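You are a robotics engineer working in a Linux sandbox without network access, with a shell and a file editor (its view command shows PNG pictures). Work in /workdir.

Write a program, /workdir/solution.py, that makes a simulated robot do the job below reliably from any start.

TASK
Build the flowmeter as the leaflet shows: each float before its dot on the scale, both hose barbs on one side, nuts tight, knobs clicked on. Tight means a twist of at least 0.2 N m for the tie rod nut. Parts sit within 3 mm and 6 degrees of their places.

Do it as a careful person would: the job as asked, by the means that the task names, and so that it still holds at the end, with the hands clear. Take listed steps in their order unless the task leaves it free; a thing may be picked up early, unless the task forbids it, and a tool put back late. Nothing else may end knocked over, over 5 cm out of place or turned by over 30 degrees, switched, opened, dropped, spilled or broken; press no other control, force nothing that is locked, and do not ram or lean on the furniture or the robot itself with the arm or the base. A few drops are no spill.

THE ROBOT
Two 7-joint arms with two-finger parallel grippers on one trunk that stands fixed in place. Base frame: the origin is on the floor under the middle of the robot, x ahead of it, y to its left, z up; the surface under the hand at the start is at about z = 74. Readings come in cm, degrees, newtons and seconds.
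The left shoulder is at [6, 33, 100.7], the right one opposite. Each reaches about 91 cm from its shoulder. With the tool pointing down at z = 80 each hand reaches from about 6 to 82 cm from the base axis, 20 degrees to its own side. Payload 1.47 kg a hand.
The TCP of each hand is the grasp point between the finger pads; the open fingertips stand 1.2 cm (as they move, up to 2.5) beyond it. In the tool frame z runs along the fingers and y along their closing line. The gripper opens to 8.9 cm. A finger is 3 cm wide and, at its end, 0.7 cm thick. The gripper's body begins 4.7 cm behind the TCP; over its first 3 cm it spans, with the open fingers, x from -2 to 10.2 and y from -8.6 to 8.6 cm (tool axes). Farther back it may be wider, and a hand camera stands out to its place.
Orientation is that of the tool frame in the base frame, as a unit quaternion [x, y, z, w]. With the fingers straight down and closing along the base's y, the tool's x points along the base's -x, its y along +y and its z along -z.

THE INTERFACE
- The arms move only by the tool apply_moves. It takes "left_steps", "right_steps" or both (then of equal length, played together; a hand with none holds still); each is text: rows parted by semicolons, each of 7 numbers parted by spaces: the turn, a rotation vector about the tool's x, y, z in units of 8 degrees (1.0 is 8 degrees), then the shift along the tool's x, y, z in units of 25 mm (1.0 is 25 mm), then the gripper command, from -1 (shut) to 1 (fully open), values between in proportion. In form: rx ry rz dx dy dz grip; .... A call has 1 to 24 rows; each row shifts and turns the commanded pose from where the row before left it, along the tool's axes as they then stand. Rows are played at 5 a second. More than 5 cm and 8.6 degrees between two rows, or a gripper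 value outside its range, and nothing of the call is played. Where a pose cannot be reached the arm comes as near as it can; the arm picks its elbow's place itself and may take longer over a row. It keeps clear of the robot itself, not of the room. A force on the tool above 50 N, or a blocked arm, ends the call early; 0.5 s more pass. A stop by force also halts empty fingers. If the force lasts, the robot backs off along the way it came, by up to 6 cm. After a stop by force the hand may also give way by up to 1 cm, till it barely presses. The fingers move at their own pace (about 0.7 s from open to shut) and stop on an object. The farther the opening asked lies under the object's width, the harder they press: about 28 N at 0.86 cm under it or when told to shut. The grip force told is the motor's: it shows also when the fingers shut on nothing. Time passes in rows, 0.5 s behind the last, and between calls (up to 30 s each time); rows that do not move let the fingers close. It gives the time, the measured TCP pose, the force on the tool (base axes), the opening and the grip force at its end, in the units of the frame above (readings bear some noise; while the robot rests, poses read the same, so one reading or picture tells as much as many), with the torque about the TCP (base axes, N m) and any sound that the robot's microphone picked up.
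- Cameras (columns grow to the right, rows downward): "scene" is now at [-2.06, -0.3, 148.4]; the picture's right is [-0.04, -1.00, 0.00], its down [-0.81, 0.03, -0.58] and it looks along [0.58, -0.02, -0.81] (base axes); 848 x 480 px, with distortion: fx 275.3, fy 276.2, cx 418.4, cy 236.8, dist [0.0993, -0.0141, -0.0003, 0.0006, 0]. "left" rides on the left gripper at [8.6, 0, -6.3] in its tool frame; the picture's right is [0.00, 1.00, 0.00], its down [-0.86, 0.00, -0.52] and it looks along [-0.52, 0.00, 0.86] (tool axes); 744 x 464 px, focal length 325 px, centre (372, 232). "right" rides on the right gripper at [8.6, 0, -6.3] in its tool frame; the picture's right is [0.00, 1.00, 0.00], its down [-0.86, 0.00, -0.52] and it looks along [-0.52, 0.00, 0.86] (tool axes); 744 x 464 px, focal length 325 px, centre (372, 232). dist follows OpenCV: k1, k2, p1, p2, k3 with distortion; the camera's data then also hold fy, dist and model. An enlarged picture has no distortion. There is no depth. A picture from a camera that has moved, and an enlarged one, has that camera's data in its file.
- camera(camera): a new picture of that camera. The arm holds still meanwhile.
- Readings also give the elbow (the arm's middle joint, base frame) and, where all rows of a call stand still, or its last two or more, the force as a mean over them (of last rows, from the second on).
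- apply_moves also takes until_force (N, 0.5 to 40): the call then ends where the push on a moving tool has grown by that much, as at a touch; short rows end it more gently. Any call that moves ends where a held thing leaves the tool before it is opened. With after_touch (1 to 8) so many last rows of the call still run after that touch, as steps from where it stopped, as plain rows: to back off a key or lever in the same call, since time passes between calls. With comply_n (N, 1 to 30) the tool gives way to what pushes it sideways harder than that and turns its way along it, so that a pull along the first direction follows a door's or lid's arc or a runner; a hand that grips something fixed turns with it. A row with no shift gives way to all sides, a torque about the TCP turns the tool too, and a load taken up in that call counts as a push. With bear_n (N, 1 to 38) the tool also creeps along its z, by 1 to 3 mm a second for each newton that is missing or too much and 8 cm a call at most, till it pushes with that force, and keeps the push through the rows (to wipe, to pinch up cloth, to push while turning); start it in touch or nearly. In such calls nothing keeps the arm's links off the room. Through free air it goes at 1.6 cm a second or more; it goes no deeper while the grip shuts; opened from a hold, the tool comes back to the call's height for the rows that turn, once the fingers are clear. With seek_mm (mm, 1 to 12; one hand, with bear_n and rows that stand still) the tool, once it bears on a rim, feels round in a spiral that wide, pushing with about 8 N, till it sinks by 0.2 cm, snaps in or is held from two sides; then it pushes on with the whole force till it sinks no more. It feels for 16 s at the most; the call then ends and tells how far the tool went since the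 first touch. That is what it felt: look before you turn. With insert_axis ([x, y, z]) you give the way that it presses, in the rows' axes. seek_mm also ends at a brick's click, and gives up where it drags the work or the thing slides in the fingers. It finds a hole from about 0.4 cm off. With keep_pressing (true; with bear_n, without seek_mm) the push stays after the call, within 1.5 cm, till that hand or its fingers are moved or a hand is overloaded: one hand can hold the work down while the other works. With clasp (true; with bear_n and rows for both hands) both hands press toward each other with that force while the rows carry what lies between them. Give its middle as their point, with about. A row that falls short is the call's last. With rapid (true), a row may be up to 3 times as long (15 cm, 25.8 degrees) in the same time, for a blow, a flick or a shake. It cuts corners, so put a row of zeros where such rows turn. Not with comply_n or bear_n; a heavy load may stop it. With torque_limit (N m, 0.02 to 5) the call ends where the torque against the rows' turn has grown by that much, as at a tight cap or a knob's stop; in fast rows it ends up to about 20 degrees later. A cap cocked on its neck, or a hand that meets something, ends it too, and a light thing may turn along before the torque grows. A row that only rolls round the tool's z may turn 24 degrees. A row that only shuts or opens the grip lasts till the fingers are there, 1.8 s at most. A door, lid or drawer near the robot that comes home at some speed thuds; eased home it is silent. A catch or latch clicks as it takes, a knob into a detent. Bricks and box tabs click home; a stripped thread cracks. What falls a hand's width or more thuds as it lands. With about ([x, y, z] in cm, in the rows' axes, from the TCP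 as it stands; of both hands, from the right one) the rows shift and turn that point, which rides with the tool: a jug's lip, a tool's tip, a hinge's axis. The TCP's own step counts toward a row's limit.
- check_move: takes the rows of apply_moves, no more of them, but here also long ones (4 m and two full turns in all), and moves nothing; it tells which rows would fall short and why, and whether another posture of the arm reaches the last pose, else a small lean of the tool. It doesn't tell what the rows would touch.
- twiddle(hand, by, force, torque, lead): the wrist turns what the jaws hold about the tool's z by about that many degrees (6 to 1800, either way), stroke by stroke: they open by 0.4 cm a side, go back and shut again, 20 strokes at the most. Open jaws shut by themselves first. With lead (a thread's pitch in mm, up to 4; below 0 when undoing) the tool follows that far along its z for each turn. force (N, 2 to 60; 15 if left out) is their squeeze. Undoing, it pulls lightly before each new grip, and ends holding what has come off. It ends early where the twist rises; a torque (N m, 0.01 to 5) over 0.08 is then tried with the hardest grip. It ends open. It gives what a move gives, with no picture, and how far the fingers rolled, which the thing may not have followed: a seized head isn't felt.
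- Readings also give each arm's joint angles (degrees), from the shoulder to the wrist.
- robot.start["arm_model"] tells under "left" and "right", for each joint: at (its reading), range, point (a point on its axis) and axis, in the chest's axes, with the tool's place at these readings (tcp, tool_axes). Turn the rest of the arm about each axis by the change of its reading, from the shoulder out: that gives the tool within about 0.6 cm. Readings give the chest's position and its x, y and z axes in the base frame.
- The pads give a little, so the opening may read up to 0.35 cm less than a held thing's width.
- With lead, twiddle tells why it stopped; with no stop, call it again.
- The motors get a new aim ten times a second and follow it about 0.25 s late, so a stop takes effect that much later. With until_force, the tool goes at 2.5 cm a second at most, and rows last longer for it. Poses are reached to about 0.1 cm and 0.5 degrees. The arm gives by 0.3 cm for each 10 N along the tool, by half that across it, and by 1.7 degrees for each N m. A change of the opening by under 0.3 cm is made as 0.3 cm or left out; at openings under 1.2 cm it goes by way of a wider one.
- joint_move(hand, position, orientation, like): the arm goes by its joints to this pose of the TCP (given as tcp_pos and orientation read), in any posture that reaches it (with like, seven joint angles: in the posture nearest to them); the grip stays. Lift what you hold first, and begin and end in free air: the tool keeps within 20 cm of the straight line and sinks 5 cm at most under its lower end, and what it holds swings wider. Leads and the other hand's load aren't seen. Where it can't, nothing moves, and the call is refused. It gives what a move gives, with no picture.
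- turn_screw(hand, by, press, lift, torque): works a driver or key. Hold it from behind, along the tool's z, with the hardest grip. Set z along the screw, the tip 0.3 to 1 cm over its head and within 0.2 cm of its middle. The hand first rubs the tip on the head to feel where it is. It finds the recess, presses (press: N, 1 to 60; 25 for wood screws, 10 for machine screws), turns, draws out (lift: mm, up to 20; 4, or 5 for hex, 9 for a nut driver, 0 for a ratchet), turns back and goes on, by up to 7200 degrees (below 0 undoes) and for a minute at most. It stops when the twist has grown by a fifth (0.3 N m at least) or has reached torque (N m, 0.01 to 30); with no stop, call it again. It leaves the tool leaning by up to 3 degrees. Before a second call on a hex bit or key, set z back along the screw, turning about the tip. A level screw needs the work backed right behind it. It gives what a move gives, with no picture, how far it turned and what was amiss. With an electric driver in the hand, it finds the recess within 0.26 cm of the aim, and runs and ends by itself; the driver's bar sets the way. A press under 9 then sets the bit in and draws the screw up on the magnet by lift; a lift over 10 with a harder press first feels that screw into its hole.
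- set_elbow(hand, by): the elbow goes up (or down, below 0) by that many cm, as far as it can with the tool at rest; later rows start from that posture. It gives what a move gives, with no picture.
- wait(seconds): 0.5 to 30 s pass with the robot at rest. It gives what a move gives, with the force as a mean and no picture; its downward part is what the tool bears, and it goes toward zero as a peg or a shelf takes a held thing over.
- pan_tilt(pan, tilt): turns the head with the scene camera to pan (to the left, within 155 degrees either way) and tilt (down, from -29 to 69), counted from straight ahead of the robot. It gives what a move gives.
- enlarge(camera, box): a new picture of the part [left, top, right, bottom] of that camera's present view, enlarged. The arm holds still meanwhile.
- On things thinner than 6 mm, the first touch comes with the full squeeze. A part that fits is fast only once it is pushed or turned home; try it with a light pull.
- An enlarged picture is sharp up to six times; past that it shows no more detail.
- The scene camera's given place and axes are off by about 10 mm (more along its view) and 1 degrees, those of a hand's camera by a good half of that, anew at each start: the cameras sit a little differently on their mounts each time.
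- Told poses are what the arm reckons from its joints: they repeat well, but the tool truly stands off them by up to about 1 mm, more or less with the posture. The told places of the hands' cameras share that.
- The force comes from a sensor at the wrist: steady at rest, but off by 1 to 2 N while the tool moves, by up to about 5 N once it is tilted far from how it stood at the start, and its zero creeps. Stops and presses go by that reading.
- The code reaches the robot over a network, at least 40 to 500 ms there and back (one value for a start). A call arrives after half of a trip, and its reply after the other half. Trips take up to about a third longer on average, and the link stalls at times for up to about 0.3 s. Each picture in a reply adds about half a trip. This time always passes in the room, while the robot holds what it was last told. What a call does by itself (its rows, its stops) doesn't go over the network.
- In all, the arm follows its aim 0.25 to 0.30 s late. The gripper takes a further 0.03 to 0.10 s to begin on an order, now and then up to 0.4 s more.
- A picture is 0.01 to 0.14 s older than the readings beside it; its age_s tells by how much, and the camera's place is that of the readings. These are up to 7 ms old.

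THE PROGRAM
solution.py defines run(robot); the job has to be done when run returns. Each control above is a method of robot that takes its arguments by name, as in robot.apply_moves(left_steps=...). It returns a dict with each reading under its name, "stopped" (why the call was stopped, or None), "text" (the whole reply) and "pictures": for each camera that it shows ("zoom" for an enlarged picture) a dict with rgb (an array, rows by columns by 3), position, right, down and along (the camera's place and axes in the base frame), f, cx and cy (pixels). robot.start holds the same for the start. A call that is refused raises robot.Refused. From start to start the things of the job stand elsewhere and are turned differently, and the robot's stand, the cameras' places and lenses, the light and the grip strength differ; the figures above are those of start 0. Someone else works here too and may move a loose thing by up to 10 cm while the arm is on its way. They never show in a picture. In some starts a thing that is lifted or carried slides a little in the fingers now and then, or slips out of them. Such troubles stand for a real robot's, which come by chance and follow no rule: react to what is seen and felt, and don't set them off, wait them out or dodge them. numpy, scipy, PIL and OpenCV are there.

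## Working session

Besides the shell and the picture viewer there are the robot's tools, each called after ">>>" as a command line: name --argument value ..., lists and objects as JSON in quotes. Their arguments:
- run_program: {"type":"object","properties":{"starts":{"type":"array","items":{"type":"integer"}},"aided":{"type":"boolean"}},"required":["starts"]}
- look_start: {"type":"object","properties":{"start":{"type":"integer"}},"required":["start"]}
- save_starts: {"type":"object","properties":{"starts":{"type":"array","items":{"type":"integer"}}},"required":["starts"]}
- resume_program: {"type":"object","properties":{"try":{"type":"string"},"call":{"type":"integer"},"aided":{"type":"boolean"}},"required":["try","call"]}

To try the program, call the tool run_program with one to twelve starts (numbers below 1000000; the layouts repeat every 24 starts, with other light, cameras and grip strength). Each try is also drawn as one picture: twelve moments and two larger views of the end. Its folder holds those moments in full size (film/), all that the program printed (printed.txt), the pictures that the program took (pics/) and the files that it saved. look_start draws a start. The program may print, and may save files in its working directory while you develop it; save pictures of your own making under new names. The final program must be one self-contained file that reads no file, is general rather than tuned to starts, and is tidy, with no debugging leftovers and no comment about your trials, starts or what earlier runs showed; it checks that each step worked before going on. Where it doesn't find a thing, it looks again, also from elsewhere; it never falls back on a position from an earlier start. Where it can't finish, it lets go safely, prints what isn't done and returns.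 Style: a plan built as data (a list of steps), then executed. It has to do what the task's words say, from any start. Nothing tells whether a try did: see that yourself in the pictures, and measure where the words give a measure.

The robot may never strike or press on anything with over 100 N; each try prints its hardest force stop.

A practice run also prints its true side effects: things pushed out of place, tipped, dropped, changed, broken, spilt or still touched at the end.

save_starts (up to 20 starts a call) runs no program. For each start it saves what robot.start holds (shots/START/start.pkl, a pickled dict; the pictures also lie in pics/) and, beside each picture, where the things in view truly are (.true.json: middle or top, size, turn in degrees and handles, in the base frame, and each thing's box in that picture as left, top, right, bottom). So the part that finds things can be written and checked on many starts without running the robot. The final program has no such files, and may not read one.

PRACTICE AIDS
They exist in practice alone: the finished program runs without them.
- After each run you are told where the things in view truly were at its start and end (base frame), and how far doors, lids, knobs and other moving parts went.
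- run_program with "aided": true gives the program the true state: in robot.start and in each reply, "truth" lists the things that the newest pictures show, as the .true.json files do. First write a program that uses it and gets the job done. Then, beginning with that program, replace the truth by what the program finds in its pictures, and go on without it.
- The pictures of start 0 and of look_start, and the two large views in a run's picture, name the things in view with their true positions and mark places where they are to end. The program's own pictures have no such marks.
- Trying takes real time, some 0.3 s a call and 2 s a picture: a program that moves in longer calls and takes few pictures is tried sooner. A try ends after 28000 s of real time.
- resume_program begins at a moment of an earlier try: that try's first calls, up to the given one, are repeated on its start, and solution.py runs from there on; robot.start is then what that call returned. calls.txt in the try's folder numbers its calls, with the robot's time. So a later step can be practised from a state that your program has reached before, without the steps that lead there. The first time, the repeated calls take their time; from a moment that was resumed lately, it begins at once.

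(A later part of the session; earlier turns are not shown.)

```bash
cd /workdir; sed -n 1,330p src/06_planning.py
```

```text
# ---------------------------------------------------------------- planning

SPINS = np.array([turn(Z, angle) for angle in range(0, 360, 15)])
LOOK_HEIGHT, ROD_LOOK_HEIGHT = 4.5, 7.0
SIDESTEPS = np.vstack([[0, 0]] + [circle(radius, 0, 100)[0][:, :2] for radius in (3, 6, 10, 15)])
LEDGES = np.array([0, 0.6, 1.2, 1.55])  # heights of the low edges that a fallen part may lie against
DRAGS = circle(2.8, 0, 100)[0]
BRINK = 1.8  # how far inside the rim the middle of a plate lies that is to be scooped up
SPREAD = 7.0  # the opening with which the fingertips slide and turn a plate
SQUARE = grid(*[spaced(-5.4, 5.4, 1.8)] * 2, [0])  # points under a lying plate
SLIDE_UNITS = np.array([1, 1, 1 / 7])  # what a cm along x or y and a degree count in a plate's way
TRUNK = Box((-30, 20), (-52, 52), (0, 73.3))  # the part of the robot that carries the arms' columns
PAD_EDGE = np.vstack([grid(spaced(-1.57, 1.57, 0.3), [0], [0]), grid((-1.57, 1.57), [0], spaced(-3, 0, 0.3))])


@dataclass
class Goal:
    """A part is to be let go in one of these poses. It comes from above. The other fields are as for a Seat."""
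    poses: np.ndarray
    level: float = TABLE
    rim: float = np.inf
    lean: float = 65.0
    firm: bool = True
    push: float = 3.0
    entry: float = 0.4  # how far it goes down after it meets what takes it
    slack: float = 1.0  # how much higher it may come to rest
    seat: Seat = None

    @property
    def hover(self):
        return self.entry + 2.2


@dataclass
class Transfer:
    """One hand takes a thing at the pose pick, carries it in the pose hold, and lets it go at the pose place."""
    cost: float
    arm: "Arm"
    thing: Thing
    hold: np.ndarray
    pick: np.ndarray
    place: np.ndarray
    goal: Goal


@dataclass
class Course:
    """A tow of the base: the rod's x, the bearing and the length. Things in the way must first leave the ground."""
    rod: float
    bearing: float
    length: float
    arm: "Arm"
    grip: np.ndarray
    in_the_way: list
    ground: np.ndarray


@dataclass
class Stroke:
    """Fingertips bear on a thing in the pose start, and drag it through the motions."""
    arm: "Arm"
    start: np.ndarray
    opening: float
    motions: list


def slant(plate):
    """How far a plate's face is from upright."""
    return abs(angle_between(plate.pose[:3, 1], Z) - 90)


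def lies_flat(thing):
    return thing.kind in PLATES and carry(thing.pose, thing.kind.shape.corners)[:, 2].max() < TABLE + 1


def spot_of(plate):
    """The place on the table under a lying plate's middle, as a level pose whose x points to the plate's top."""
    return flat(*plate.middle[:2], TABLE, heading_of(plate.pose[:3, 2]))


def place_of(spot, near=(0, 0, 0)):
    """A spot's x, y and heading, this within half a turn of that of the place near."""
    return np.append(spot[:2, 3], near[2] + wrap(heading_of(spot[:3, 0]) - near[2]))


def spots_at(places):
    return flats(np.insert(places[:, :2], 2, TABLE, axis=1), places[:, 2])


def laid(plate, spot):
    """The pose of a lying plate on that spot."""
    face_up = turn(Y, 90) @ turn(Z, 90 * np.sign(plate.pose[2, 1]))
    return spot @ shift(z=plate.kind.width / 2) @ face_up @ frame(-plate.kind.shape.middle)


def scoop(plate, pick):
    """The opening, and two poses, that bring the fingers round the top of a fallen plate.

    On its further way to the pose pick the lower finger raises the plate, if that lies too flat to be held.
    """
    normal, top = pick[:3, 1] * np.sign(pick[2, 1]), plate.pose[:3, 2]
    raised = unit(top - normal * (top @ normal))
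    steep = np.tan(np.radians(angle_between(raised, top)))
    under = frame(plate.kind.shape.high[2] * (top - raised) + 1.5 * steep * normal) @ pick
    return plate.kind.opening + 2.2 * steep, [frame(3.5 * raised) @ under, under]


def touching(point, height, pitches=(0, 15, -15, 30, -30)):
    """Poses of the fingertips that point down at that place."""
    return np.concatenate([shift(*point, height) @ SPINS @ turn(Y, 180 + pitch) for pitch in pitches])


def spun(kind, pose):
    """The poses that are the same to a part and leave the fingers' closing line level."""
    poses = pose @ SPINS if kind.round else pose[None]
    return poses[np.abs(poses[:, 2, 1]) < max(0.2, np.abs(poses[:, 2, 1]).min() + 0.01)]


def seat_goal(seat, base):
    entry = seat.mouth - seat.place[2] - seat.drop
    return Goal(spun(seat.kind, base @ shift(*seat.place) @ shift(z=seat.drop)), base[2, 3] + seat.level, seat.rim,
                seat.lean, seat.firm, seat.push, entry, np.clip(0.45 * entry, 0.3, 0.45), seat)


def lean_of(poses):
    return np.degrees(np.arccos(np.clip(-poses[..., 2, 2], -1, 1)))


def alike(poses, pose, angle):
    """Which of the poses are near that pose and turned from it by less than the angle."""
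    return ((np.linalg.norm(poses[:, :3, 3] - pose[:3, 3], axis=1) < 9)
            & (np.linalg.norm(rotation_vector(inverse(pose) @ poses), axis=1) < angle))


class Space:
    """The room that things, the table and the robot's trunk leave to an arm."""

    def __init__(self, bench, arms, without=()):
        self.bench, self.arms, self.things = bench, arms, bench.cloud(without)
        column, feet = cylinder(10, 62, 108).surface(2.5), [arm.chain.shoulder * (1, 1, 0) for arm in arms]
        neck = cylinder(4, 62, 150).surface(2.5) + np.mean(feet, axis=0) - 10 * X
        self.cloud = np.vstack([self.things, neck] + [column + foot for foot in feet])

    def gap(self, shape, pose, above=-np.inf, within=3.0):
        """How near a shape comes to anything that is higher than above."""
        points = self.cloud[(np.linalg.norm(self.cloud - carry(pose, shape.middle), axis=1) < shape.radius + within)
                            & (self.cloud[:, 2] > above)]
        points = (points - pose[:3, 3]) @ pose[:3, :3]
        points = points[np.all((points > shape.low - within) & (points < shape.high + within), axis=1)]
        to_table = carry(pose, shape.corners)[:, 2].min() - TABLE if above < TABLE - 1 else within
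        return min(shape.distance(points).min(initial=within), to_table)

    def arm_gap(self, chain, posture):
        """How near the forearm and the wrist come to things, to the other arm's column or to the table."""
        joints = chain.forward(posture[None])[1][0]
        centres = joints[4] + spaced(0, 1, 0.2)[:, None] * (joints[3] - joints[4])
        to_things = np.linalg.norm(self.things[::5, None] - centres, axis=2).min(initial=20)
        other, = (arm.chain.shoulder for arm in self.arms if arm.chain is not chain)
        to_column = np.linalg.norm((centres - other)[:, :2], axis=1).min()
        return min(to_things - 9, to_column - 21, centres[:, 2].min() - TABLE - 7)

    def at_work(self, pose, opening):
        """The hand's least gap where it comes straight down to work. The fingers may come close to what is below."""
        tips = carry(pose, fingers(opening).corners)[:, 2].min()
        return min(self.gap(fingers(opening), pose, above=tips - 0.05), self.gap(BODY, pose) - 0.6)

    def under_way(self, pose, opening, load):
        """The least gap of the hand and of what it holds."""
        shapes = [(fingers(opening), pose), (BODY, pose)] + ([(load.kind.shape, pose @ load.pose)] if load else [])
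        return min(self.gap(shape, at) for shape, at in shapes)

    def lets_scoop(self, plate, chain, posture, pick):
        """Whether the fingers can get round the top of a fallen plate. Beyond the rim they may go below the table."""
        opening, poses = scoop(plate, pick)
        postures, strain = chain.solve(poses, posture)
        jaws = fingers(round(opening, 1))
        points = carry(poses[1], np.vstack([jaws.cloud, BODY.corners]))
        return (np.isfinite(strain).all() and postures[:, 3].max() < 162 and TRUNK.distance(points).min() > 1.5
                and ((points[:, 2] > TABLE + 0.1) | (self.bench.inland(points) < -0.6)).all()
                and all(self.gap(jaws, pose, TABLE) > 0.05 and self.gap(BODY, pose, TABLE) > 2
                        for pose in (*poses, between(poses[1], pick, 0.5))))

    def sight(self, eye, focus):
        """A cost for things near a line of sight, and for a line that is nearly level."""
        ray, offsets = unit(eye - focus), self.things - focus
        along = offsets @ ray
        amid = (along > 2.2) & (along < np.linalg.norm(eye - focus))
        miss = np.linalg.norm(offsets[amid] - along[amid, None] * ray, axis=1).min(initial=2.0)
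        return (2 - miss) ** 2 + (max(0, angle_between(ray, Z) - 65) / 12) ** 2


@dataclass
class Site:
    """Where a hand is to work: its opening, from how much higher it looks first, at what, and an easy lean."""
    opening: float
    raised: float
    focus: np.ndarray
    easy_lean: float
    least_gap: float = 0.05
    plate: Thing = None  # the fallen plate that is to be taken there

    @classmethod
    def of_thing(cls, thing):
        return cls(thing.kind.release, LOOK_HEIGHT, carry(thing.pose, np.mean(thing.kind.zone) * Z), 35,
                   plate=thing if thing.fallen and thing.kind in PLATES else None)

    @classmethod
    def of_goal(cls, goal, kind):
        return cls(kind.release, goal.hover, goal.poses[0, :3, 3] + goal.entry * Z, 22)

    def rate(self, arm, poses, shunned):
        """Postures for these poses of the hand, and their costs. Poses near shunned ones cost more."""
        postures, costs = np.zeros((len(poses), 7)), np.full(len(poses), np.inf)
        near = np.linalg.norm(carry(poses, [-WRIST * Z])[:, 0] - arm.chain.shoulder, axis=1) < FULL_STRETCH + 8
        if near.any():
            above, high = arm.chain.solve(shift(z=self.raised) @ poses[near])
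            postures[near], low = arm.chain.solve(poses[near], above)
            costs[near] = (low + high) / 2
        costs += (lean_of(poses) / self.easy_lean) ** 2 + 0.15 * (lean_of(poses) > 3)
        costs += np.minimum(25 * np.abs(poses[:, 2, 1]), 6)
        costs += 0.002 * np.abs(postures[:, 6] - arm.posture[6]) + 0.6 * ~alike(poses, arm.aim, 5)
        return postures, costs + 2.0 * sum(alike(poses, pose, 35) for pose in shunned)

    def cheapest(self, space, arm, poses, postures, costs, bound):
        """The best of these poses once the hand's room and view are counted, as (cost, pose)."""
        best = (bound, None)
        for index in np.argsort(costs):
            if costs[index] >= best[0]:
                break
            gap, eye = space.at_work(poses[index], self.opening), (poses[index] @ MOUNT)[:3, 3] + self.raised * Z
            if gap < self.least_gap:
                continue
            cost = costs[index] + 2.5 * max(0, 1.2 - gap) ** 2 + space.sight(eye, self.focus)
            if cost < best[0] and space.arm_gap(arm.chain, postures[index]) > 1.5 and (
                    not self.plate or space.lets_scoop(self.plate, arm.chain, postures[index], poses[index])):
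                best = (cost, poses[index])
        return best


def best_hold(kind, pitch, aside, limits):
    """The hold with that pitch that gets the most of a part between the pads, aside of their middle, and that length.

    Each limit (the part's pose, level, rim) keeps the pads above that level within rim of the part's axis.
    """
    pitched = turn(Y, 180 + pitch)
    tips = grid(spaced(-1.6, 1.6, 0.08), [0], spaced(kind.zone[0] - 0.8, kind.zone[1] + 0.6, 0.05))
    edges = tips[:, None] + carry(pitched, PAD_EDGE)
    free = np.ones(len(tips), bool)
    for pose, level, rim in limits:
        free &= ((edges @ pose[2, :3] + pose[2, 3] > level + 0.17) | (np.abs(edges[..., 0]) > rim)).all(1)
    axis = (grid([0], [0], spaced(*kind.zone, 0.05)) - tips[:, None]) @ pitched[:3, :3]
    covered = (np.abs(axis[..., 0]) < 1.35) & (axis[..., 2] < -0.1) & (axis[..., 2] > -3.6)
    lengths = 0.05 * covered.sum(1) * free
    middles = (axis * covered[..., None]).sum(1) / np.maximum(covered.sum(1), 1)[:, None]
    astray = (0.2 + abs(aside)) * np.abs(middles[:, 0] - aside)
    best = np.argmax(np.minimum(lengths, 1) + 0.3 * lengths - astray + 0.05 * middles[:, 2] - 2 * (lengths < 0.3))
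    return inverse(frame(tips[best]) @ pitched @ shift(z=-fingertip(kind.width))), lengths[best]


def grips(thing, goal, floor=TABLE, aside=0):
    """The ways to hold a thing for a goal, each as (cost, hold, the hand's poses at the start, those at the goal)."""
    kind, starts = thing.kind, spun(thing.kind, thing.pose)
    if kind in PLATES:
        raising = -np.sign(thing.pose[2, 1]) * np.unique(np.maximum(slant(thing) - np.array([45, 60]), 0))
        starts = np.array([thing.pose @ turn(X, roll) for roll in (raising if thing.fallen else (0, -4.5, 4.5))])
    for flip, pitch in grid((0,) if kind.round else (0, 180), np.arange(-180, 180, 7.5)):
        facing = turn(Z, flip) @ turn(Y, 180 + pitch)
        begin, end = starts[lean_of(starts @ facing) < 65], goal.poses[lean_of(goal.poses @ facing) < goal.lean]
        if not len(begin) or not len(end):
            continue
        hold, length = best_hold(kind, pitch, aside, [(begin[0] @ turn(Z, flip), floor, np.inf),
                                                      (end[0] @ turn(Z, flip), goal.level, goal.rim)])
        for offset in kind.offsets if length > 0.28 else ():
            held = hold @ turn(Z, flip) @ shift(-offset)
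            if BODY.distance(carry(held, kind.shape.cloud)).min() > 0.5:
                cost = 2 * max(0, 1 - length) + 0.1 * abs(offset)
                yield cost, held, begin @ inverse(held), end @ inverse(held)


def plan_route(space, arm, goal, opening):
    """Legs, each a list of poses, that take the hand from where it is to the goal: up, across and down."""
    def gap(pose):
        return space.under_way(pose, opening, arm.load)

    def climb(pose, posture, height):
        """A pose at that height that is reached in a straight line, and its posture."""
        rise, need = max(0.0, height - pose[2, 3]), np.clip(gap(pose) - 0.35, 0.05, 1.2) if gap(pose) > 0.1 else -np.inf
        vias = np.array([shift(*offset, rise) @ pose for offset in SIDESTEPS])
        postures, strain = arm.chain.solve(vias, posture)
        for index in np.argsort(strain + np.linalg.norm(SIDESTEPS, axis=1) / 2)[:min(12, np.isfinite(strain).sum())]:
            shares = spaced(0, 1, 1.5 / (apart(pose, vias[index])[0] + 1e-3))[1:]
            if gap(vias[index]) > 2 and all(gap(between(pose, vias[index], share)) > need for share in shares):
                return vias[index], postures[index]
        return None

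    end, strain = arm.chain.solve(goal)
    if np.isinf(strain[0]):
        raise Setback("a pose is out of reach")
    lowest = max(goal[2, 3], arm.aim[2, 3]) if arm.load else TABLE + ROD_TOP + 5
    for height in lowest + np.array([0, 2, 4, 6, 8, 11, 14, 17, 21, 26]):
        up, down = climb(arm.aim, arm.posture, height), climb(goal, end[0], height)
        if not up or not down:
            continue
        postures = up[1] + spaced(0, 1, 3 / (np.abs(down[1] - up[1]).max() + 1))[1:, None] * (down[1] - up[1])
        across = list(arm.chain.forward(postures)[0])[:-1]
        if all(gap(pose) > 2 for pose in across) and all(space.arm_gap(arm.chain, q) > 2 for q in postures[::3]):
            return [[up[0]], across + [down[0]], [goal]]
    raise Setback("there is no free way for the hand")


def cheapest_way(spots, tolls, start, end):
    """A smooth line over some of the spots from start to end, along which the tolls add up to the least."""
    tree = cKDTree(spots)
    links = tree.sparse_distance_matrix(tree, 4.6 * CELL, output_type="coo_matrix")
    links.data *= tolls[links.row] + tolls[links.col]
    first, last = tree.query([start, end])[1]
    way, onward = [first], dijkstra(links, indices=last, return_predecessors=True)[1]
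    while onward[way[-1]] >= 0:
        way.append(onward[way[-1]])
    corners = np.vstack([start, spots[way[1:-1]], end])
    marks = np.append(0, np.cumsum(np.linalg.norm(np.diff(corners, axis=0), axis=1)))
    line = np.column_stack([np.interp(np.linspace(0, marks[-1], 100), marks, values) for values in corners.T])
    padded = np.pad(line, ((99, 99), (0, 0)), "reflect", reflect_type="odd")
    return gaussian_filter1d(padded, 150 / max(marks[-1], 6), axis=0)[99:-99]


def low_route(space, arm, goal):
    """Legs that carry a load low and over bare table, where it takes least harm if it slips. None if there are none."""
```

```bash
cd /workdir; sed -n 331,660p src/06_planning.py
```

```text
    chain, start, end = arm.chain, arm.aim[:3, 3] * (1, 1, 0), goal[:3, 3] * (1, 1, 0)
    final, strain = chain.solve(goal)
    if np.isinf(strain[0]) or np.linalg.norm(end - start) < 4:
        return None
    postures = np.linspace(arm.posture, final[0], 200)
    swing = chain.forward(postures)[0]
    load = carry(arm.load.pose, arm.load.kind.shape.cloud)
    points = np.vstack([load, fingers(arm.load.kind.width).cloud, BODY.cloud])

    def distances(spots):
        return np.linalg.norm(spots - start, axis=1), np.linalg.norm(spots - end, axis=1)

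    def hand_over(spots):
        """For each spot: the hand's pose over it, at height zero, and a posture that is near that."""
        gone, left = distances(spots)
        stage = np.round(199 * np.clip((gone / (gone + left) - 0.12) / 0.68, 0, 1)).astype(int)
        poses = swing[stage]
        veer = heading_of(spots - chain.shoulder) - heading_of(poses[:, :3, 3] - chain.shoulder)
        veer = wrap(veer) * np.minimum(np.minimum(stage, 199 - stage) / 50, 1)
        poses[:, :3, 3] = 0
        return flats(spots, veer) @ poses, postures[stage]

    spots = GROUND.reshape(*GROUND_SHAPE, 3)[::2, ::2].reshape(-1, 3) * (1, 1, 0)
    spots = spots[sum(distances(spots)) < np.linalg.norm(end - start) + 45]
    poses, wide = hand_over(spots)[0], Relief(space.cloud, 2.5)
    poses[:, 2, 3] = wide.lift(poses, points[np.unique(np.round(points / 2.5), axis=0, return_index=True)[1]])
    wrists = carry(poses, [-WRIST * Z])[:, 0] - chain.shoulder
    tolls = (1 + 0.4 * (poses[:, 2, 3] - poses[:, 2, 3].min()) + 6 * (wide.at(spots) > TABLE + 0.5)
             + (np.maximum(14 - space.bench.inland(spots), 0) / 4) ** 2
             + (np.maximum(np.linalg.norm(wrists, axis=1) - FULL_STRETCH + 7, 0) / 1.5) ** 2
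             + (np.maximum(28 - np.linalg.norm(wrists[:, :2], axis=1), 0) / 2) ** 2)
    line = cheapest_way(spots, tolls, start, end)
    poses, seeds = hand_over(line)
    heights = Relief(space.cloud, 1.25).lift(poses, points) + 1.5
    heights[[0, -1]] = np.maximum(heights[[0, -1]], (arm.aim[2, 3], goal[2, 3]))
    ramps = 2 * np.linalg.norm(line[1] - line[0]) * np.abs(np.arange(len(line))[:, None] - np.arange(len(line)))
    poses[:, 2, 3] = (heights - ramps).max(1)
    postures, strain = chain.solve(poses, seeds)
    if np.isinf(strain).any() or np.abs(np.diff(postures, axis=0)).max() > 20 or any(
            space.arm_gap(chain, posture) < 1.5 for posture in postures[::6]):
        return None
    return [[poses[0]], list(poses[1:]), [goal]]


def tow(rod, bearing, length):
    """How the base moves when the rod at x = rod is drawn along a straight way: the rest follows like a trailer."""
    lag = np.degrees(2 * np.arctan(np.tan(np.radians(bearing / 2)) * np.exp(-length / 16.5)))
    return flat(rod, 0, 0, bearing) @ shift(length * np.sign(rod)) @ turn(Z, -lag) @ shift(-rod)


TOW_LENGTHS = np.arange(2, 21, 2)
TOWS = grid(RODS, range(-105, 106, 15), TOW_LENGTHS)
TOW_MOTIONS = np.array([tow(*row) for row in TOWS])
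FOOTPRINT = Box((-11, 11), (-5, 5), (-1, 1))


class Planner:
    """Chooses hands, holds and poses. It avoids hand poses near the shunned ones, which have led to setbacks."""

    def __init__(self, bench, arms):
        self.bench, self.arms, self.shunned = bench, arms, []

    def space(self, *without):
        return Space(self.bench, self.arms, without)

    def nearest_arm(self, point):
        return min(self.arms, key=lambda arm: np.linalg.norm(arm.chain.shoulder - point))

    def transfer(self, thing, goal, asides=(0,)):
        """The best way for one hand to bring a thing to a goal, or None."""
        space, start, end = self.space(thing), Site.of_thing(thing), Site.of_goal(goal, thing.kind)
        foot = max(TABLE, carry(thing.pose, thing.kind.shape.cloud)[:, 2].min())
        floors = foot + LEDGES if (thing.fallen or any(asides)) and thing.kind not in PLATES else [TABLE]
        ways = [way for floor, aside in grid(floors, asides) for way in grips(thing, goal, floor, aside)]
        best, bound, options = None, 25.0, []
        if not ways:
            return None
        for arm in self.arms:
            rated = []
            for site, column in ((start, 2), (end, 3)):
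                poses = np.concatenate([way[column] for way in ways])
                cuts = np.cumsum([len(way[column]) for way in ways])[:-1]
                rated.append(zip(*(np.split(values, cuts) for values in (poses, *site.rate(arm, poses, self.shunned)))))
            options += [(way[0] + 0.4 * arm.parked, arm, way[1], *ends) for way, *ends in zip(ways, *rated)]
        options.sort(key=lambda option: option[0] + option[3][2].min() + option[4][2].min())
        for cost, arm, hold, picks, places in options:
            if cost + picks[2].min() + places[2].min() >= bound:
                break
            placing, place = end.cheapest(space, arm, *places, bound - cost - picks[2].min())
            if place is not None:
                picking, pick = start.cheapest(space, arm, *picks, bound - cost - placing)
                if pick is not None:
                    bound = cost + placing + picking
                    best = Transfer(bound, arm, thing, hold, pick, place, goal)
        return best

    def placing(self, arm, goal):
        """The best pose in which a hand lets go of its load at a goal, or None."""
        poses, site = goal.poses @ inverse(arm.load.pose), replace(Site.of_goal(goal, arm.load.kind), least_gap=-0.25)
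        poses = poses[lean_of(poses) < goal.lean + 10]
        if len(poses):
            return site.cheapest(self.space(), arm, poses, *site.rate(arm, poses, self.shunned), np.inf)[1]
        return None

    def lookout(self, arm, point, suits=None):
        """A pose of the hand for a close look at a point. suits tells which directions from it to the eye will do."""
        poses = np.concatenate([frame(point + height * Z) @ SPINS @ turn(Y, 180 + pitch) @ shift(z=-2.5)
                                for pitch, height in grid((-30, -15, 0, 15, 30), (2.5, 6))])
        if suits:
            poses = poses[suits(unit((poses @ MOUNT)[:, :3, 3] - point))]
        site = Site(arm.opening, 0.0, point, 35, 0.8)
        _, pose = site.cheapest(self.space(), arm, poses, *site.rate(arm, poses, self.shunned + [arm.aim]), np.inf)
        if pose is None:
            raise Setback("there is no room for a close look")
        return pose

    # -- dragging what cannot be taken

    def stroke(self, thing, tips, opening, motions, costs=0.0):
        """The best way to drag a thing through motions with the fingertips in one of the poses tips, or None."""
        space, poses = self.space(thing), tips @ shift(z=-fingertip(opening))
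        space.cloud = np.vstack([space.cloud] + [carry(inverse(motion), space.cloud) for motion in motions])
        site, options = Site(opening, LOOK_HEIGHT, tips[0, :3, 3], 11), []
        for arm in self.arms:
            postures, total = site.rate(arm, poses, self.shunned)
            later = postures
            for motion in motions:
                later, strain = arm.chain.solve(motion @ poses, later)
                total += strain / len(motions)
            options.append((*site.cheapest(space, arm, poses, postures, total + costs, 30.0), arm))
        _, pose, arm = min(options, key=lambda option: option[0])
        return None if pose is None else Stroke(arm, pose, opening, motions)

    def dragging(self, thing):
        """A stroke of the shut fingertips that drags a thing away from what hems it in, or None."""
        space, cloud, shape = self.space(thing), carry(thing.pose, thing.kind.shape.cloud), thing.kind.shape
        way = max(DRAGS * (1 if thing.kind.round else 2), key=lambda way: sum(
            space.gap(shape, frame(share * way) @ thing.pose, cloud[:, 2].min() + 0.2)
            for share in (0.1, 0.2, 0.4, 0.7, 1)) + min(8, self.bench.inland(thing.middle + way) - way @ way / 4) / 2)
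        if thing.kind.round:
            spots, radius = thing.middle + np.outer((0, 0.4, 0.9), unit(way)), shape.high[0] + 0.1
        elif thing.kind is BLOCK:
            spots, radius = carry(thing.pose, grid((-6.3, 6.3), [0], [1.2])), 1.2
        elif slant(thing) > 45:
            downhill = unit(thing.pose[:3, 1] * (1, 1, 0)) * np.sign(thing.pose[2, 1])
            spots, radius = thing.middle + np.outer((3.3, 1.5, 0), downhill), 1.0
        else:
            spots, radius = cloud[cloud[:, 2] > cloud[:, 2].max() - 0.7].mean(0) + np.outer((0, 0.5), unit(way)), 1.0
        tips = np.concatenate([touching(spot[:2], cloud[np.linalg.norm((cloud - spot)[:, :2], axis=1) < radius, 2].max())
                               for spot in spots])
        return self.stroke(thing, tips, 0.0, [frame(way / 2), frame(way)], 2 * np.abs(tips[:, :3, 1] @ unit(way)))

    def rolling(self, block):
        """A stroke that tips the block off its side, by the edge that is nearest to its bottom, or None."""
        way = -unit(block.pose[:3, 2] * (1, 1, 0))
        if self.space(block).gap(block.kind.shape, frame(3.3 * way) @ block.pose, TABLE + 0.2) < 0.1:
            return None
        edges = carry(block.pose, grid((-6.3, 6.3), [np.sign(block.pose[2, 1]) * block.kind.shape.high[1]], [0]))
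        tips = np.concatenate([touching(edge[:2], edge[2], [0]) for edge in edges])
        tips[:, :3, 3] += np.outer(np.abs(way @ tips[:, :3, :2]) @ (1.57, 0.7) - 0.6, way)
        return self.stroke(block, tips, 0.0, [frame(1.5 * way), frame(3 * way)])

    def slide_tolls(self, plate, places):
        """What it costs a lying plate to pass over places, given as x, y and heading."""
        square = carry(spots_at(places), SQUARE)
        small = [thing for thing in self.bench.things if thing.kind.colour or thing.kind is BLOCK]
        tolls = 1 + (np.maximum(7 - self.bench.inland(places), 0) / 3) ** 2
        for without, margin, toll in (([], 0.7, 2), (small, 0.5, 20), (small, 2.0, 0.4), (small, 4.0, 0.1)):
            tolls += toll * (Relief(self.bench.cloud([plate, *without]), margin).at(square) > TABLE + 0.1).sum(1)
        return tolls

    def brink(self, plate, goal):
        """The handiest spot at the rim from which a lying plate can be brought to a goal."""
        points = GROUND[np.abs(self.bench.inland(GROUND)) < CELL / 2][::4]
        spots = np.array([self.bench.edge_at(point) @ shift(-BRINK) @ turn(Z, skew)
                          for point in points for skew in (0, -25, 25, -45, 45)])
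        start, was = place_of(spot_of(plate)), plate.pose
        ways = np.array([place_of(spot, start) for spot in spots]) - start
        tolls = self.slide_tolls(plate, (start + np.concatenate(np.multiply.outer(spaced(0, 1, 0.1), ways))))
        tolls = tolls.reshape(-1, len(spots))
        costs = np.minimum(tolls, 5).mean(0) * np.linalg.norm(ways * SLIDE_UNITS, axis=1) + 4 * tolls[-1]
        costs[TRUNK.distance(carry(spots, 8 * X)[:, 0]) < 2.5] = np.inf
        for _ in range(60):
            best = np.argmin(costs)
            costs[np.linalg.norm((ways - ways[best]) * SLIDE_UNITS, axis=1) < 5] = np.inf
            plate.pose = laid(plate, spots[best])
            transfer, plate.pose = self.transfer(plate, goal), was
            if transfer:
                return spots[best]
        raise Setback(f"there is no place to scoop up the {plate.kind.name}")

    def slide_way(self, plate, brink):
        """The spots over which a lying plate is best slid to the brink."""
        start = place_of(spot_of(plate))
        ends = np.array([start, place_of(brink, start)]) * SLIDE_UNITS
        nodes = grid(*(np.arange(low, high, 2 * CELL) for low, high in
                       zip(ends.min(0) - (18, 18, 6), ends.max(0) + (18, 18, 6))))
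        nodes = nodes[self.bench.inland(nodes) > BRINK]
        return spots_at(cheapest_way(nodes, self.slide_tolls(plate, nodes / SLIDE_UNITS), *ends) / SLIDE_UNITS)

    def sliding(self, plate, way):
        """A stroke of the spread fingertips that takes a lying plate over the first part of its way, or None."""
        tips = touching(carry(way[0], -X)[:2], TABLE + plate.kind.width)
        pace = np.hypot(*np.multiply(apart(way[0], way[1]), SLIDE_UNITS[1:]))
        strokes = (self.stroke(plate, tips, SPREAD, [way[round(index)] @ inverse(way[0]) for index in
                                                     spaced(0, 1, 0.2)[1:] * min(len(way) - 1, length / pace)])
                   for length in (11, 7, 4, 2))
        return next(filter(None, strokes), None)

    # -- halts on the table

    def halts(self, thing, stance, arms, keep_out=np.zeros((0, 3)), drop=0.0):
        """Goals on bare parts of the table where a thing may be put down, the handiest for these arms first."""
        bench, shape = self.bench, thing.kind.shape
        spots = GROUND[bench.bare & (bench.inland(GROUND) > 3)][::5]
        headings = range(0, 360 if stance == 90 or not thing.kind.round else 1, 30)
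        poses = np.array([resting(thing.kind, stance, 0, 0, heading) for heading in headings])
        length = (shape.high - shape.middle) * (Z if thing.kind.round else X)
        spine = carry(poses, shape.middle + np.outer(spaced(-1, 1, 3 / length.sum()), length)) + spots[:, None, None]
        taken = cKDTree(np.vstack([bench.cloud([thing])[::3], keep_out])[:, :2])
        room = np.minimum(taken.query(spine[..., :2])[0] - shape.high[1], bench.inland(spine) - 2).min(-1)
        costs = 0.3 * np.maximum(0, 8 - room.max(1)) ** 1.5 + 0.02 * np.linalg.norm(spots - thing.middle, axis=1)
        for arm in arms:
            costs += ((np.linalg.norm((spots - arm.chain.shoulder)[:, :2], axis=1) - 50) / 12) ** 2
        costs[room.max(1) < 2] = np.inf
        for _ in range(8):
            if np.isfinite(costs).any():
                best = np.argmin(costs)
                costs[np.linalg.norm(spots - spots[best], axis=1) < 6] = np.inf
                roomy = shift(*spots[best, :2], drop) @ poses[room[best] >= np.clip(room[best].max() - 1, 2, 4)]
                yield Goal(np.concatenate([spun(thing.kind, pose) for pose in roomy]), firm=not drop)

    def detour(self, thing, goal):
        """A transfer on the table after which a part can be brought to its goal, or None."""
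        now, was = stance_of(thing.pose), thing.pose
        arms = [self.nearest_arm(point) for point in (thing.middle, goal.poses[0, :3, 3])]
        asides = next((asides for asides in ((0,), (-1, 1))
                       if self.transfer(thing, Goal(spun(thing.kind, was)), asides)), None)
        if thing.kind in PLATES or not asides:
            return None
        for stance in [now] if any(asides) else {0: [0], 90: [90, 0], 180: [90, 180]}[now]:
            drop = 0.7 * (stance != now and thing.kind in SMALL)
            for halt in self.halts(thing, stance, arms, drop=drop):
                options, groups = [], min(6, len(halt.poses)) if stance == 90 or not thing.kind.round else 1
                for poses in np.array_split(halt.poses, groups):
                    if first := self.transfer(thing, replace(halt, poses=poses), asides):
                        thing.pose = shift(z=-drop) @ first.place @ first.hold
                        second = self.transfer(thing, goal)
                        thing.pose = was
                        if second or now == 180 or any(asides):
                            options.append((first.cost + (second.cost if second else 25), first))
                if options:
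                    return min(options, key=lambda option: option[0])[1]
        return None

    def clearing(self, thing, toward, keep_out):
        """A transfer that takes a thing off the ground that is to be kept free, or None."""
        arms = [self.nearest_arm(point) for point in (thing.middle, toward)]
        transfers = (self.transfer(thing, halt) for halt in self.halts(thing, stance_of(thing.pose), arms, keep_out))
        return next(filter(None, transfers), None)

    # -- drawing the base within reach

    def remoteness(self, poses):
        """For poses of the base: a cost for its rods, columns and slots being far from the arms that serve them."""
        def beyond(points, reach, source=None):
            away = [np.linalg.norm((carry(poses, points) - arm.chain.shoulder)[..., :2], axis=-1)
                    for arm in ([self.nearest_arm(source.middle)] if source else self.arms)]
            return (np.maximum(np.min(away, axis=0) - reach, 0) ** 2).sum(-1)

        return (beyond(grid(RODS, [0], [0]), 61.5) + beyond(grid(COLUMNS, [0], [0]), 72, self.bench.one(RACK))
                + beyond(grid([0], (-SLOT, SLOT), [0]), 64, self.bench.one(STAND)))

    def tow_series(self, base):
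        """Series of one or two rows of TOWS that are worth their effort, the best first, with the things they sweep."""
        others = [thing for thing in self.bench.things if thing is not base and not thing.on]
        outlines = [1.5 * np.unique(np.round(carry(thing.pose, thing.kind.shape.cloud) * (1, 1, 0) / 1.5), axis=0)
                    for thing in others]
        points, firsts = np.vstack(outlines) + TABLE * Z, np.cumsum([0] + [len(outline) for outline in outlines[:-1]])
        tolls = np.array([5 if thing.kind.colour else 12 if thing.kind is BLOCK else 1e4 for thing in others])

        def gaps(poses):
            return np.minimum.reduceat(FOOTPRINT.distance(carry(inverse(poses), points)), firsts, axis=-1)

        def onward(pose, swept):
            """For each tow from a pose: where the base ends, the things swept by then, and the cost of both."""
            poses = pose @ TOW_MOTIONS
            over_the_rim = self.bench.inland(carry(poses, FOOTPRINT.surface(30))).min(1) < 1.5
            hits = np.column_stack([gaps(poses) < margins, over_the_rim]).reshape(-1, len(TOW_LENGTHS), len(others) + 1)
            hits = np.logical_or.accumulate(hits, axis=1).reshape(len(poses), -1)
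            swept = swept | hits[:, :-1]
            return poses, swept, self.remoteness(poses) + swept @ tolls + 1e4 * hits[:, -1]

        margins = np.minimum([10 if thing.kind is LEAFLET else 2.5 for thing in others], gaps(base.pose) - 0.5)
        series, efforts, worth = [], 3 + 0.1 * TOWS[:, 2], self.remoteness(base.pose) - 3
        for first, (pose, swept, cost) in enumerate(zip(*onward(base.pose, False))):
            if swept @ tolls + efforts[first] < worth and cost < 1e4:
                _, both, costs = onward(pose, swept)
                second = np.argmin(costs + efforts)
                series += [(cost + efforts[first], [first], swept),
                           (costs[second] + efforts[first] + efforts[second], [first, second], both[second])]
        return [(TOWS[rows], [thing for thing, hit in zip(others, swept) if hit])
                for cost, rows, swept in sorted(series, key=lambda entry: entry[0]) if cost < worth]

    def course(self, base):
        """The next tow that brings the base nearer, or None if there is no need or no way."""
        space = self.space()
        for tows, swept in self.tow_series(base)[:20]:
            rod = Thing(ROD, base.pose @ shift(tows[0, 0]))
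            way = carry(base.pose @ tow(*tows[0]), tows[0, 0] * X) - rod.pose[:3, 3]
            poses = np.concatenate([begin for _, _, begin, _ in grips(rod, Goal(spun(ROD, rod.pose), lean=50))])
            site, options = replace(Site.of_thing(rod), raised=ROD_LOOK_HEIGHT), []
            for arm in self.arms:
                postures, costs = site.rate(arm, poses, self.shunned)
                costs += site.rate(arm, shift(*way) @ poses, ())[1]
                options.append((*site.cheapest(space, arm, poses, postures, costs, 30.0), arm))
            _, grip, arm = min(options, key=lambda option: option[0])
            if grip is not None:
                passed = [base.pose]
                for x, bearing, length in tows:
                    passed += [passed[-1] @ tow(x, bearing, part) for part in spaced(0, length, 2)]
                ground = carry(np.array(passed), FOOTPRINT.surface(2.0) * (1.1, 1.2, 0)).reshape(-1, 3)
                return Course(*tows[0], arm, grip, swept, ground)
        return None
```

```bash
cd /workdir; cat src/02_parts.py; cat dev/fake.py dev/bulk.py dev/ed.py
```

```text
# ---------------------------------------------------------------- the things of the job, and the gripper

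TABLE = 74.0
TAN, GREY, DARK, WHITE, GREEN, BLUE, RED, GOLD = (1 << k for k in range(8))
NEUTRAL = GREY | DARK | WHITE
COLUMNS, RODS, SLOT = (-3.8, 0.0, 3.8), (-8.0, 8.0), 2.7
FLOOR, DECK, SHOULDER, ROD_TOP = 2.2, 3.6, 13.3, 16.5


@dataclass(eq=False)
class Kind:
    """A sort of thing. Its frame lies at the middle of its bottom; x points to a barb, y to the back."""
    name: str
    shape: Shape
    colour: int = 0           # of a small round part
    patches: tuple = ()       # (points, colours) by which a large thing is searched
    tell: tuple = ()          # (points, colours) that tell which way round it stands
    headings: tuple = (0,)    # turns about z that leave its outline much the same
    holds: tuple = ()         # (kind, pose) of what stands in it at first
    width: float = 0.0        # between the fingers
    opening: float = 0.0      # the opening with which it is approached
    release: float = 0.0      # the opening that lets it go, and approaches it where room is short
    zone: tuple = (0.0, 0.0)  # the heights between which it is held
    offsets: tuple = (0.0,)   # the places along x where it may be held
    round: bool = True

    @property
    def beacon(self):
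        """The colour by which a fallen round part is searched, and the height on its axis at which that shows."""
        return (self.colour, self.shape.middle[2]) if self.colour else (BLUE, self.shape.high[2] - 0.3)


@dataclass(eq=False)
class Thing:
    kind: Kind
    pose: np.ndarray
    on: "Thing" = None    # what it stands in or on, if not the table
    seat: "Seat" = None   # where it has been built in
    lost: bool = False    # it has not turned out to be where it was seen
    fallen: bool = False  # it has been measured as it lies, from two sides

    @property
    def middle(self):
        return carry(self.pose, self.kind.shape.middle)


@dataclass(eq=False)
class Seat:
    """A place for a part. Heights count from the table."""
    kind: Kind
    place: tuple         # where the part ends up, in the base's frame
    mouth: float         # the height at which it meets what takes it
    level: float         # the fingers stay above this height...
    rim: float = np.inf  # ...within this distance of the part's axis
    into: Kind = None    # the part that takes it, if not the base
    drop: float = 0.0    # how far above its end it is let go
    lean: float = 70.0   # how far the hand may lean
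    firm: bool = True    # whether it is lowered until it bears on something
    push: float = 8.0    # the force at which the lowering ends


def around(half_length, half_width, sides=slice(None)):
    """Points on the table in front of a footprint, at its ends and behind it."""
    along, across = spaced(-half_length, half_length, 2.5), spaced(-half_width, half_width, 2.5)
    rows = [grid(along, [-half_width - 1.2], [0]), grid([-half_length - 1.5, half_length + 1.5], across, [0]),
            grid(along, [half_width + 1.2], [0])]
    return np.vstack(rows[sides])


def turned(name, profile, colour, **options):
    return Kind(name, Shape([Lathe(profile)]), colour, **options)


def plate_kind(name, clear, marks=(), tell=()):
    return Kind(name, Shape([Box((-5.5, 5.5), (-0.2, 0.2), (0, 10.6), clear=clear)], marks), tell=tell, round=False,
                width=0.4, opening=2.0, release=1.0, zone=(8.7, 10.6),
                offsets=(-2.7, -2.3, -1.9, -1.5, -1.1, 1.1, 1.5, 1.9, 2.3, 2.7))


ALONG_X = turn(Y, 90)
BASE = Kind("base", Shape(
    [Box((-10.48, 10.48), (-4.97, 4.97), (0, 1.15)), Box((-9.5, 9.5), (-3.4, 3.4), (1.15, DECK))]
    + [Lathe([(0, DECK), (0.89, DECK), (0.89, SHOULDER), (0.4, SHOULDER), (0.4, 16.25), (0.3, ROD_TOP), (0, ROD_TOP)],
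             shift(x)) for x in RODS]
    + [cylinder(0.4, 9.5, 11.5, shift(z=2.4) @ ALONG_X, edged=False, clear=True)],
    [Ring(radius, shift(x, 0, DECK - depth)) for x in COLUMNS for radius, depth in ((1.56, 0), (1.41, 0.16))]
    + [oblong((-5.6, 5.6), (y - 0.385, y + 0.385), shift(z=DECK)) for y in (-SLOT, SLOT)]),
    patches=((grid(spaced(-9, 9, 3), (-2.6, 0, 2.6), [DECK]), NEUTRAL),
             (grid(spaced(-9.7, 9.7, 4), (-4.3, 4.3), [1.15]), GREY | DARK),
             (grid(RODS, [0], (6, 9, 12)), DARK), (around(10.5, 5.5), TAN)),
    tell=(grid((10.2, 10.6, 11.0), [0], (2.4, 2.55)), GOLD), headings=(0, 180))
BLOCK = Kind("valve block", Shape(
    [Box((-9.48, 9.48), (-1.59, 1.59), (0, 2.4))]
    + [Lathe([(0, 2.4), (0.8, 2.4), (0.8, 2.82), (0.295, 2.82), (0.295, 3.68), (0.19, 3.8), (0, 3.8)], shift(x))
       for x in COLUMNS]
    + [cylinder(0.4, 9.5, 11.5, shift(z=1.2) @ ALONG_X, edged=False, clear=True)],
    [Ring(0.445, shift(x, 0, 2.4)) for x in RODS]),
    patches=((grid(spaced(-8.7, 8.7, 2), (-1, 1), [2.4]), NEUTRAL | GOLD), (grid(COLUMNS, (-0.5, 0.5), [2.8]), GOLD),
             (around(10, 2.2), TAN)),
    tell=(grid((10.2, 10.6, 11.0), [0], (1.2, 1.35)), GOLD), headings=(0, 180),
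    width=3.2, opening=4.4, release=4.0, zone=(0.4, 2.4), offsets=(0.0, -2.0, 2.0), round=False)
DOTS = grid(COLUMNS, [-0.2], [9.55])
SCALE = plate_kind("scale plate", False, tell=(DOTS, BLUE | RED | GOLD))
GUARD = plate_kind("tube guard", True, [Line((-5.2, -0.2, 0), (-5.2, -0.2, 10.2), (5.2, -0.2, 10.2), (5.2, -0.2, 0))])
PLATES, SLAB = (SCALE, GUARD), SCALE.shape
TUBE = Kind("flow tube", Shape(
    [cylinder(0.99, 0, 8.9), cylinder(1.0, 8.9, 10.5, edged=False, clear=True)],
    [Ring(1.0, shift(z=height)) for height in (2.0, 2.52, 10.0, 10.39)]),
    tell=(grid((-0.3, 0.3), (-0.3, 0.3), [2.26]), WHITE), width=2.0, opening=4.0, release=2.8, zone=(8.0, 10.5))
ROD = Kind("tie rod", Shape([cylinder(0.89, DECK, SHOULDER), cylinder(0.4, SHOULDER, ROD_TOP)]),
           width=1.79, opening=4.2, release=4.2, zone=(10.6, SHOULDER))
CUP = turned("seal cup", [(0.4, 0), (1.376, 0), (1.376, 2.3), (1.18, 2.3), (1.035, 2.16), (1.035, 0.4), (0.4, 0.4)],
             GREEN, width=1.9, opening=4.2, release=3.3, zone=(0.2, 2.3))
FLOATS = [turned(f"{name} float", [(0, 0), (0.38, 0), (0.6, 0.39), (0.6, 2.12), (0.5, 2.22), (0, 2.22)],
                 colour, width=1.2, opening=2.6, release=1.8, zone=(0.45, 2.1))
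          for name, colour in (("blue", BLUE), ("red", RED), ("gold", GOLD))]
STOP = turned("float stop", [(0, 0), (0.52, 0), (0.68, 0.12), (0.68, 0.7), (1, 0.7), (1, 1.6), (0.8, 1.8), (0, 1.8)],
              WHITE, width=2.0, opening=3.6, release=2.8, zone=(0.7, 1.6))
NUT = turned("nut", [(0.53, 0), (0.76, 0), (0.82, 0.39), (1.27, 0.39), (1.27, 1.39), (0.476, 1.39), (0.42, 0.1)],
             GOLD, width=2.55, opening=4.1, release=3.4, zone=(0.39, 1.39))
KNOB = turned("knob", [(0.4, 0), (0.973, 0), (0.973, 1.53), (0.853, 1.69), (0, 1.69), (0, 1.1), (0.4, 1.1)],
              DARK, width=2.0, opening=3.6, release=2.8, zone=(0.2, 1.53))
SMALL = [CUP, *FLOATS, STOP, NUT, KNOB]

PEGS = [shift(x, 6.5, 1.5) for x in (-6.5, 0, 6.5)]
RACK = Kind("rack", Shape(
    [Box((-9.5, 9.5), (-9.5, 9.5), (0, 1.5))] + [cylinder(0.65, 0, 2.4, peg, edged=False, clear=True) for peg in PEGS],
    [Ring(0.63, shift(x, y, 1.5)) for x in (-6.5, 0, 6.5) for y in (-7.0, -0.5)]),
    patches=((grid(spaced(-8.5, 8.5, 3), spaced(-8.5, 8.5, 3), [1.5]), GREY | DARK), (around(9.5, 9.5), TAN)),
    headings=(0, 90, 180, 270), holds=tuple((TUBE, peg) for peg in PEGS))
STAND = Kind("stand", Shape(
    [Box((-6, 6), (-4, 4), (0, 0.6))]
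    + [Box((-6, 6), (side * inner, side * outer), (0.6, 2.4)) for side in (-1, 1)
       for inner, outer in ((1.6, 2.54), (3.08, 4))]),
    patches=((grid(spaced(-5, 5, 2.5), (-3.5, -1.5, 0.5), [2]), GREY | DARK),
             (grid((-4.8, -2, 2, 4.8), [2.6], (7.5, 9, 10.5)), WHITE | GREY), (around(6, 4), TAN)),
    tell=(np.vstack([DOTS + (x, 2.8, 0.6) for x in (-0.3, 0, 0.3)]), BLUE | RED | GOLD),
    holds=((GUARD, shift(0, -2.8, 0.6)), (SCALE, shift(0, 2.8, 0.6))))
BOARD = turn(X, 60)
LEAFLET = Kind("leaflet", Shape(
    [Box((-21.2, 21.2), (0, 30.4), (-0.3, 0), BOARD), Box((-21.2, 21.2), (15, 19.5), (0, 25), edged=False, clear=True),
     Box((-21.2, 21.2), (7, 15), (0, 11), edged=False, clear=True)],
    [oblong((5.6, 19.5), (1.3, 7.85), BOARD)]),
    patches=((carry(BOARD, grid((-20.4, -10, 0, 10, 20.4), (0.6, 9, 18.5, 27.5), [0])), WHITE),
             (carry(BOARD, grid(spaced(6.5, 18.5, 3), (2, 7), [0])), GREY | DARK),
             (grid(spaced(-20, 20, 4), [-1.5], [0]), TAN), (grid((-23.5, 23.5), (1, 4, 7), [0]), TAN)))
LARGE = [LEAFLET, RACK, BASE, STAND, BLOCK]
STOCK = {BASE: 1, LEAFLET: 1, CUP: 3, TUBE: 3, STOP: 3, GUARD: 1, SCALE: 1, BLOCK: 1, NUT: 2, KNOB: 3,
         **{kind: 1 for kind in FLOATS}}

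FULL_OPENING = 8.87
BODY = Shape([Box((-2.7, 2.7), (-5.2, 5.2), (-9, -4.7)), Box((-3.7, 3.7), (-5.3, 5.3), (-18, -9)),
              cylinder(4.6, -30, -18), Box((-5.5, -3), (-1.7, 1.7), (-12, -8.3)),
              Box((3, 8.5), (-1, 1), (-12.3, -8)), Box((7.5, 11.1), (-1.4, 1.4), (-9.8, -6.3))])
FINGERS_DOWN = turn(Y, 180)
MOUNT = frame((8.6, 0, -6.3), np.column_stack([Y, unit((-0.856, 0, -0.517)), unit((-0.517, 0, 0.856))]))


def fingertip(opening):
    """How far the fingertips stand beyond the TCP."""
    return np.sqrt(5.41 ** 2 - (opening / 2 - 0.92) ** 2) - 2.89


@lru_cache(maxsize=64)
def fingers(opening):
    """The fingers and their links, marked where the hand's own camera sees sharp edges."""
    tip, half, solids, marks = fingertip(opening), opening / 2, [], []
    for side in (-1, 1):
        at = shift(0, side * half, tip)
        solids += [Box((-x, x), (side * inner, side * outer), zs, at, edged=False) for x, inner, outer, zs in (
            (1.57, 0, 0.7, (-4.1, 0)), (0.85, 0.7, 1.35, (-4.1, -0.9)), (1.35, 0.2, 2.4, (-5.3, -3.9)),
            (1.35, 0.2, min(5.2 - 0.05 * opening, 8.6 - half), (-8.5 - tip, -5.1)))]
        marks += [Line(*[(x, side * y, z) for x, y, z in line], pose=at) for line in (
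            ((1.574, 0.7, -0.5), (1.574, 0.7, -3.6)), ((1.454, 0.25, -0.143), (1.454, 0.6, -0.143)),
            ((1.457, 0, -0.7), (1.457, 0, -3.4)), ((-1.457, 0, -0.7), (-1.457, 0, -3.4)),
            ((1, 0, -0.17), (-1, 0, -0.17)))]
    return Shape(solids, marks)


exec(open('/workdir/dev/common.py').read())
KINDS={k.name:k for k in SMALL+LARGE}
class FakeArm:
    def __init__(s,S,h):
        s.side=h; s.chain=Chain(S['arm_model'][h],frame(S['chest position'],np.array(S['chest axes']).T)); s.posture=np.array([0,10,0,100,0,80,0.]); s.aim=s.chain.forward(s.posture[None])[0][0]; s.parked=True; s.load=None
def layout(n):
    L,rim=pickle.load(open('/workdir/tmp/benches.pkl','rb'))[n]; B=Bench(); B.rim=rim; B.bare=B.inland(GROUND)>0
    for name,p in L:
        k=KINDS[name]; t=Thing(k,p)
        if k.colour and any(o.kind.colour and np.linalg.norm(o.middle-t.middle)<2 for o in B.things): continue
        B.things+=[t]+[Thing(h,p@q,t) for h,q in k.holds]
    S=shot(n); return B,[FakeArm(S,h) for h in('left','right')]
def plot(B,arms,extra=(),title=''):
    s=4; im=np.full((100*s,150*s,3),255,np.uint8); P=lambda p:np.round(np.stack([(75-p[...,1])*s,(90-p[...,0])*s],-1)).astype(np.int32)
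    for u in P(GROUND[B.inland(GROUND)>0]): cv2.circle(im,tuple(map(int,u)),2,(235,225,200),-1)
    for a in arms:
        for r in(62,66): cv2.circle(im,tuple(map(int,P(a.chain.shoulder))),r*s,(200,200,255),1)
        cv2.circle(im,tuple(map(int,P(a.chain.shoulder))),10*s,(100,100,100),1)
    for t in B.things:
        col=tuple(map(int,PAL[t.kind.colour])) if t.kind.colour not in(0,WHITE) else (120,120,120)
        for h in t.kind.shape.hulls: cv2.polylines(im,[cv2.convexHull(P(carry(t.pose,h)))],True,col,1,cv2.LINE_AA)
    for sh,p,col in extra:
        for h in sh.hulls: cv2.polylines(im,[cv2.convexHull(P(carry(p,h)))],True,col,1,cv2.LINE_AA)
    cv2.putText(im,title,(5,40),0,.7,(0,0,0),1); return im
class FakeRobot:
    class Refused(Exception): pass
    def __init__(s,start): s.start=start
def cell_at(R,call,st='end'):
    """a Builder with the readings after that call and the state named (or that of a picture call)"""
    S=dict(R.r['start']); b=Builder(FakeRobot(S))
    for c in R.calls[:call]: b.link.readings.update(c['reply'])
    full=R.states['end']; _load(b,full)
    if st!='end':
        d=R.states[st] if isinstance(st,str) else R.calls[st-1]['state']; bare=b.bench.bare; _load(b,d); b.bench.bare=bare
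        for a,l in zip(b.arms,d['loads']): a.load=l and Thing(_KINDS[l[0]],l[1])
    for a in b.arms: a.aim=a.pose
    return b

# DEV: random drops, go on after a failed step, cap on calls
PATIENCE_S = 600
_begin = begin
def begin(b, plan):
    rnd = random.Random(int(1000 * abs(sum(b.link.readings['left_tcp_pos']) + sum(b.link.readings['right_tcp_pos']))))
    DROPS.update({'tube guard': rnd.uniform(0.08, 0.95), 'scale plate': rnd.uniform(0.08, 0.95)})
    if rnd.random() < 0.6: DROPS['valve block'] = rnd.uniform(0.08, 0.95)
    return _begin(b, plan)
_carry_out = carry_out
def carry_out(b, step):
    ok = _carry_out(b, step)
    print('RESULT', step.name, ok) if step.name in ('tube guard', 'scale plate', 'valve block') or not ok else None
    if not ok: b.give_up()
    return True
_capped = Link.call
def _cap(self, control, **kw):
    if len(_REC) > 620: raise RuntimeError('call cap')
    return _capped(self, control, **kw)
Link.call = _cap
def sub(f,a,b,n=1):
    f='/workdir/src/'+[x for x in __import__('os').listdir('/workdir/src') if x.startswith(f)][0] if len(f)==2 else f
    s=open(f).read(); assert s.count(a)>=1,(f,a); assert n==0 or s.count(a)==1,('many',f,a); open(f,'w').write(s.replace(a,b))
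```

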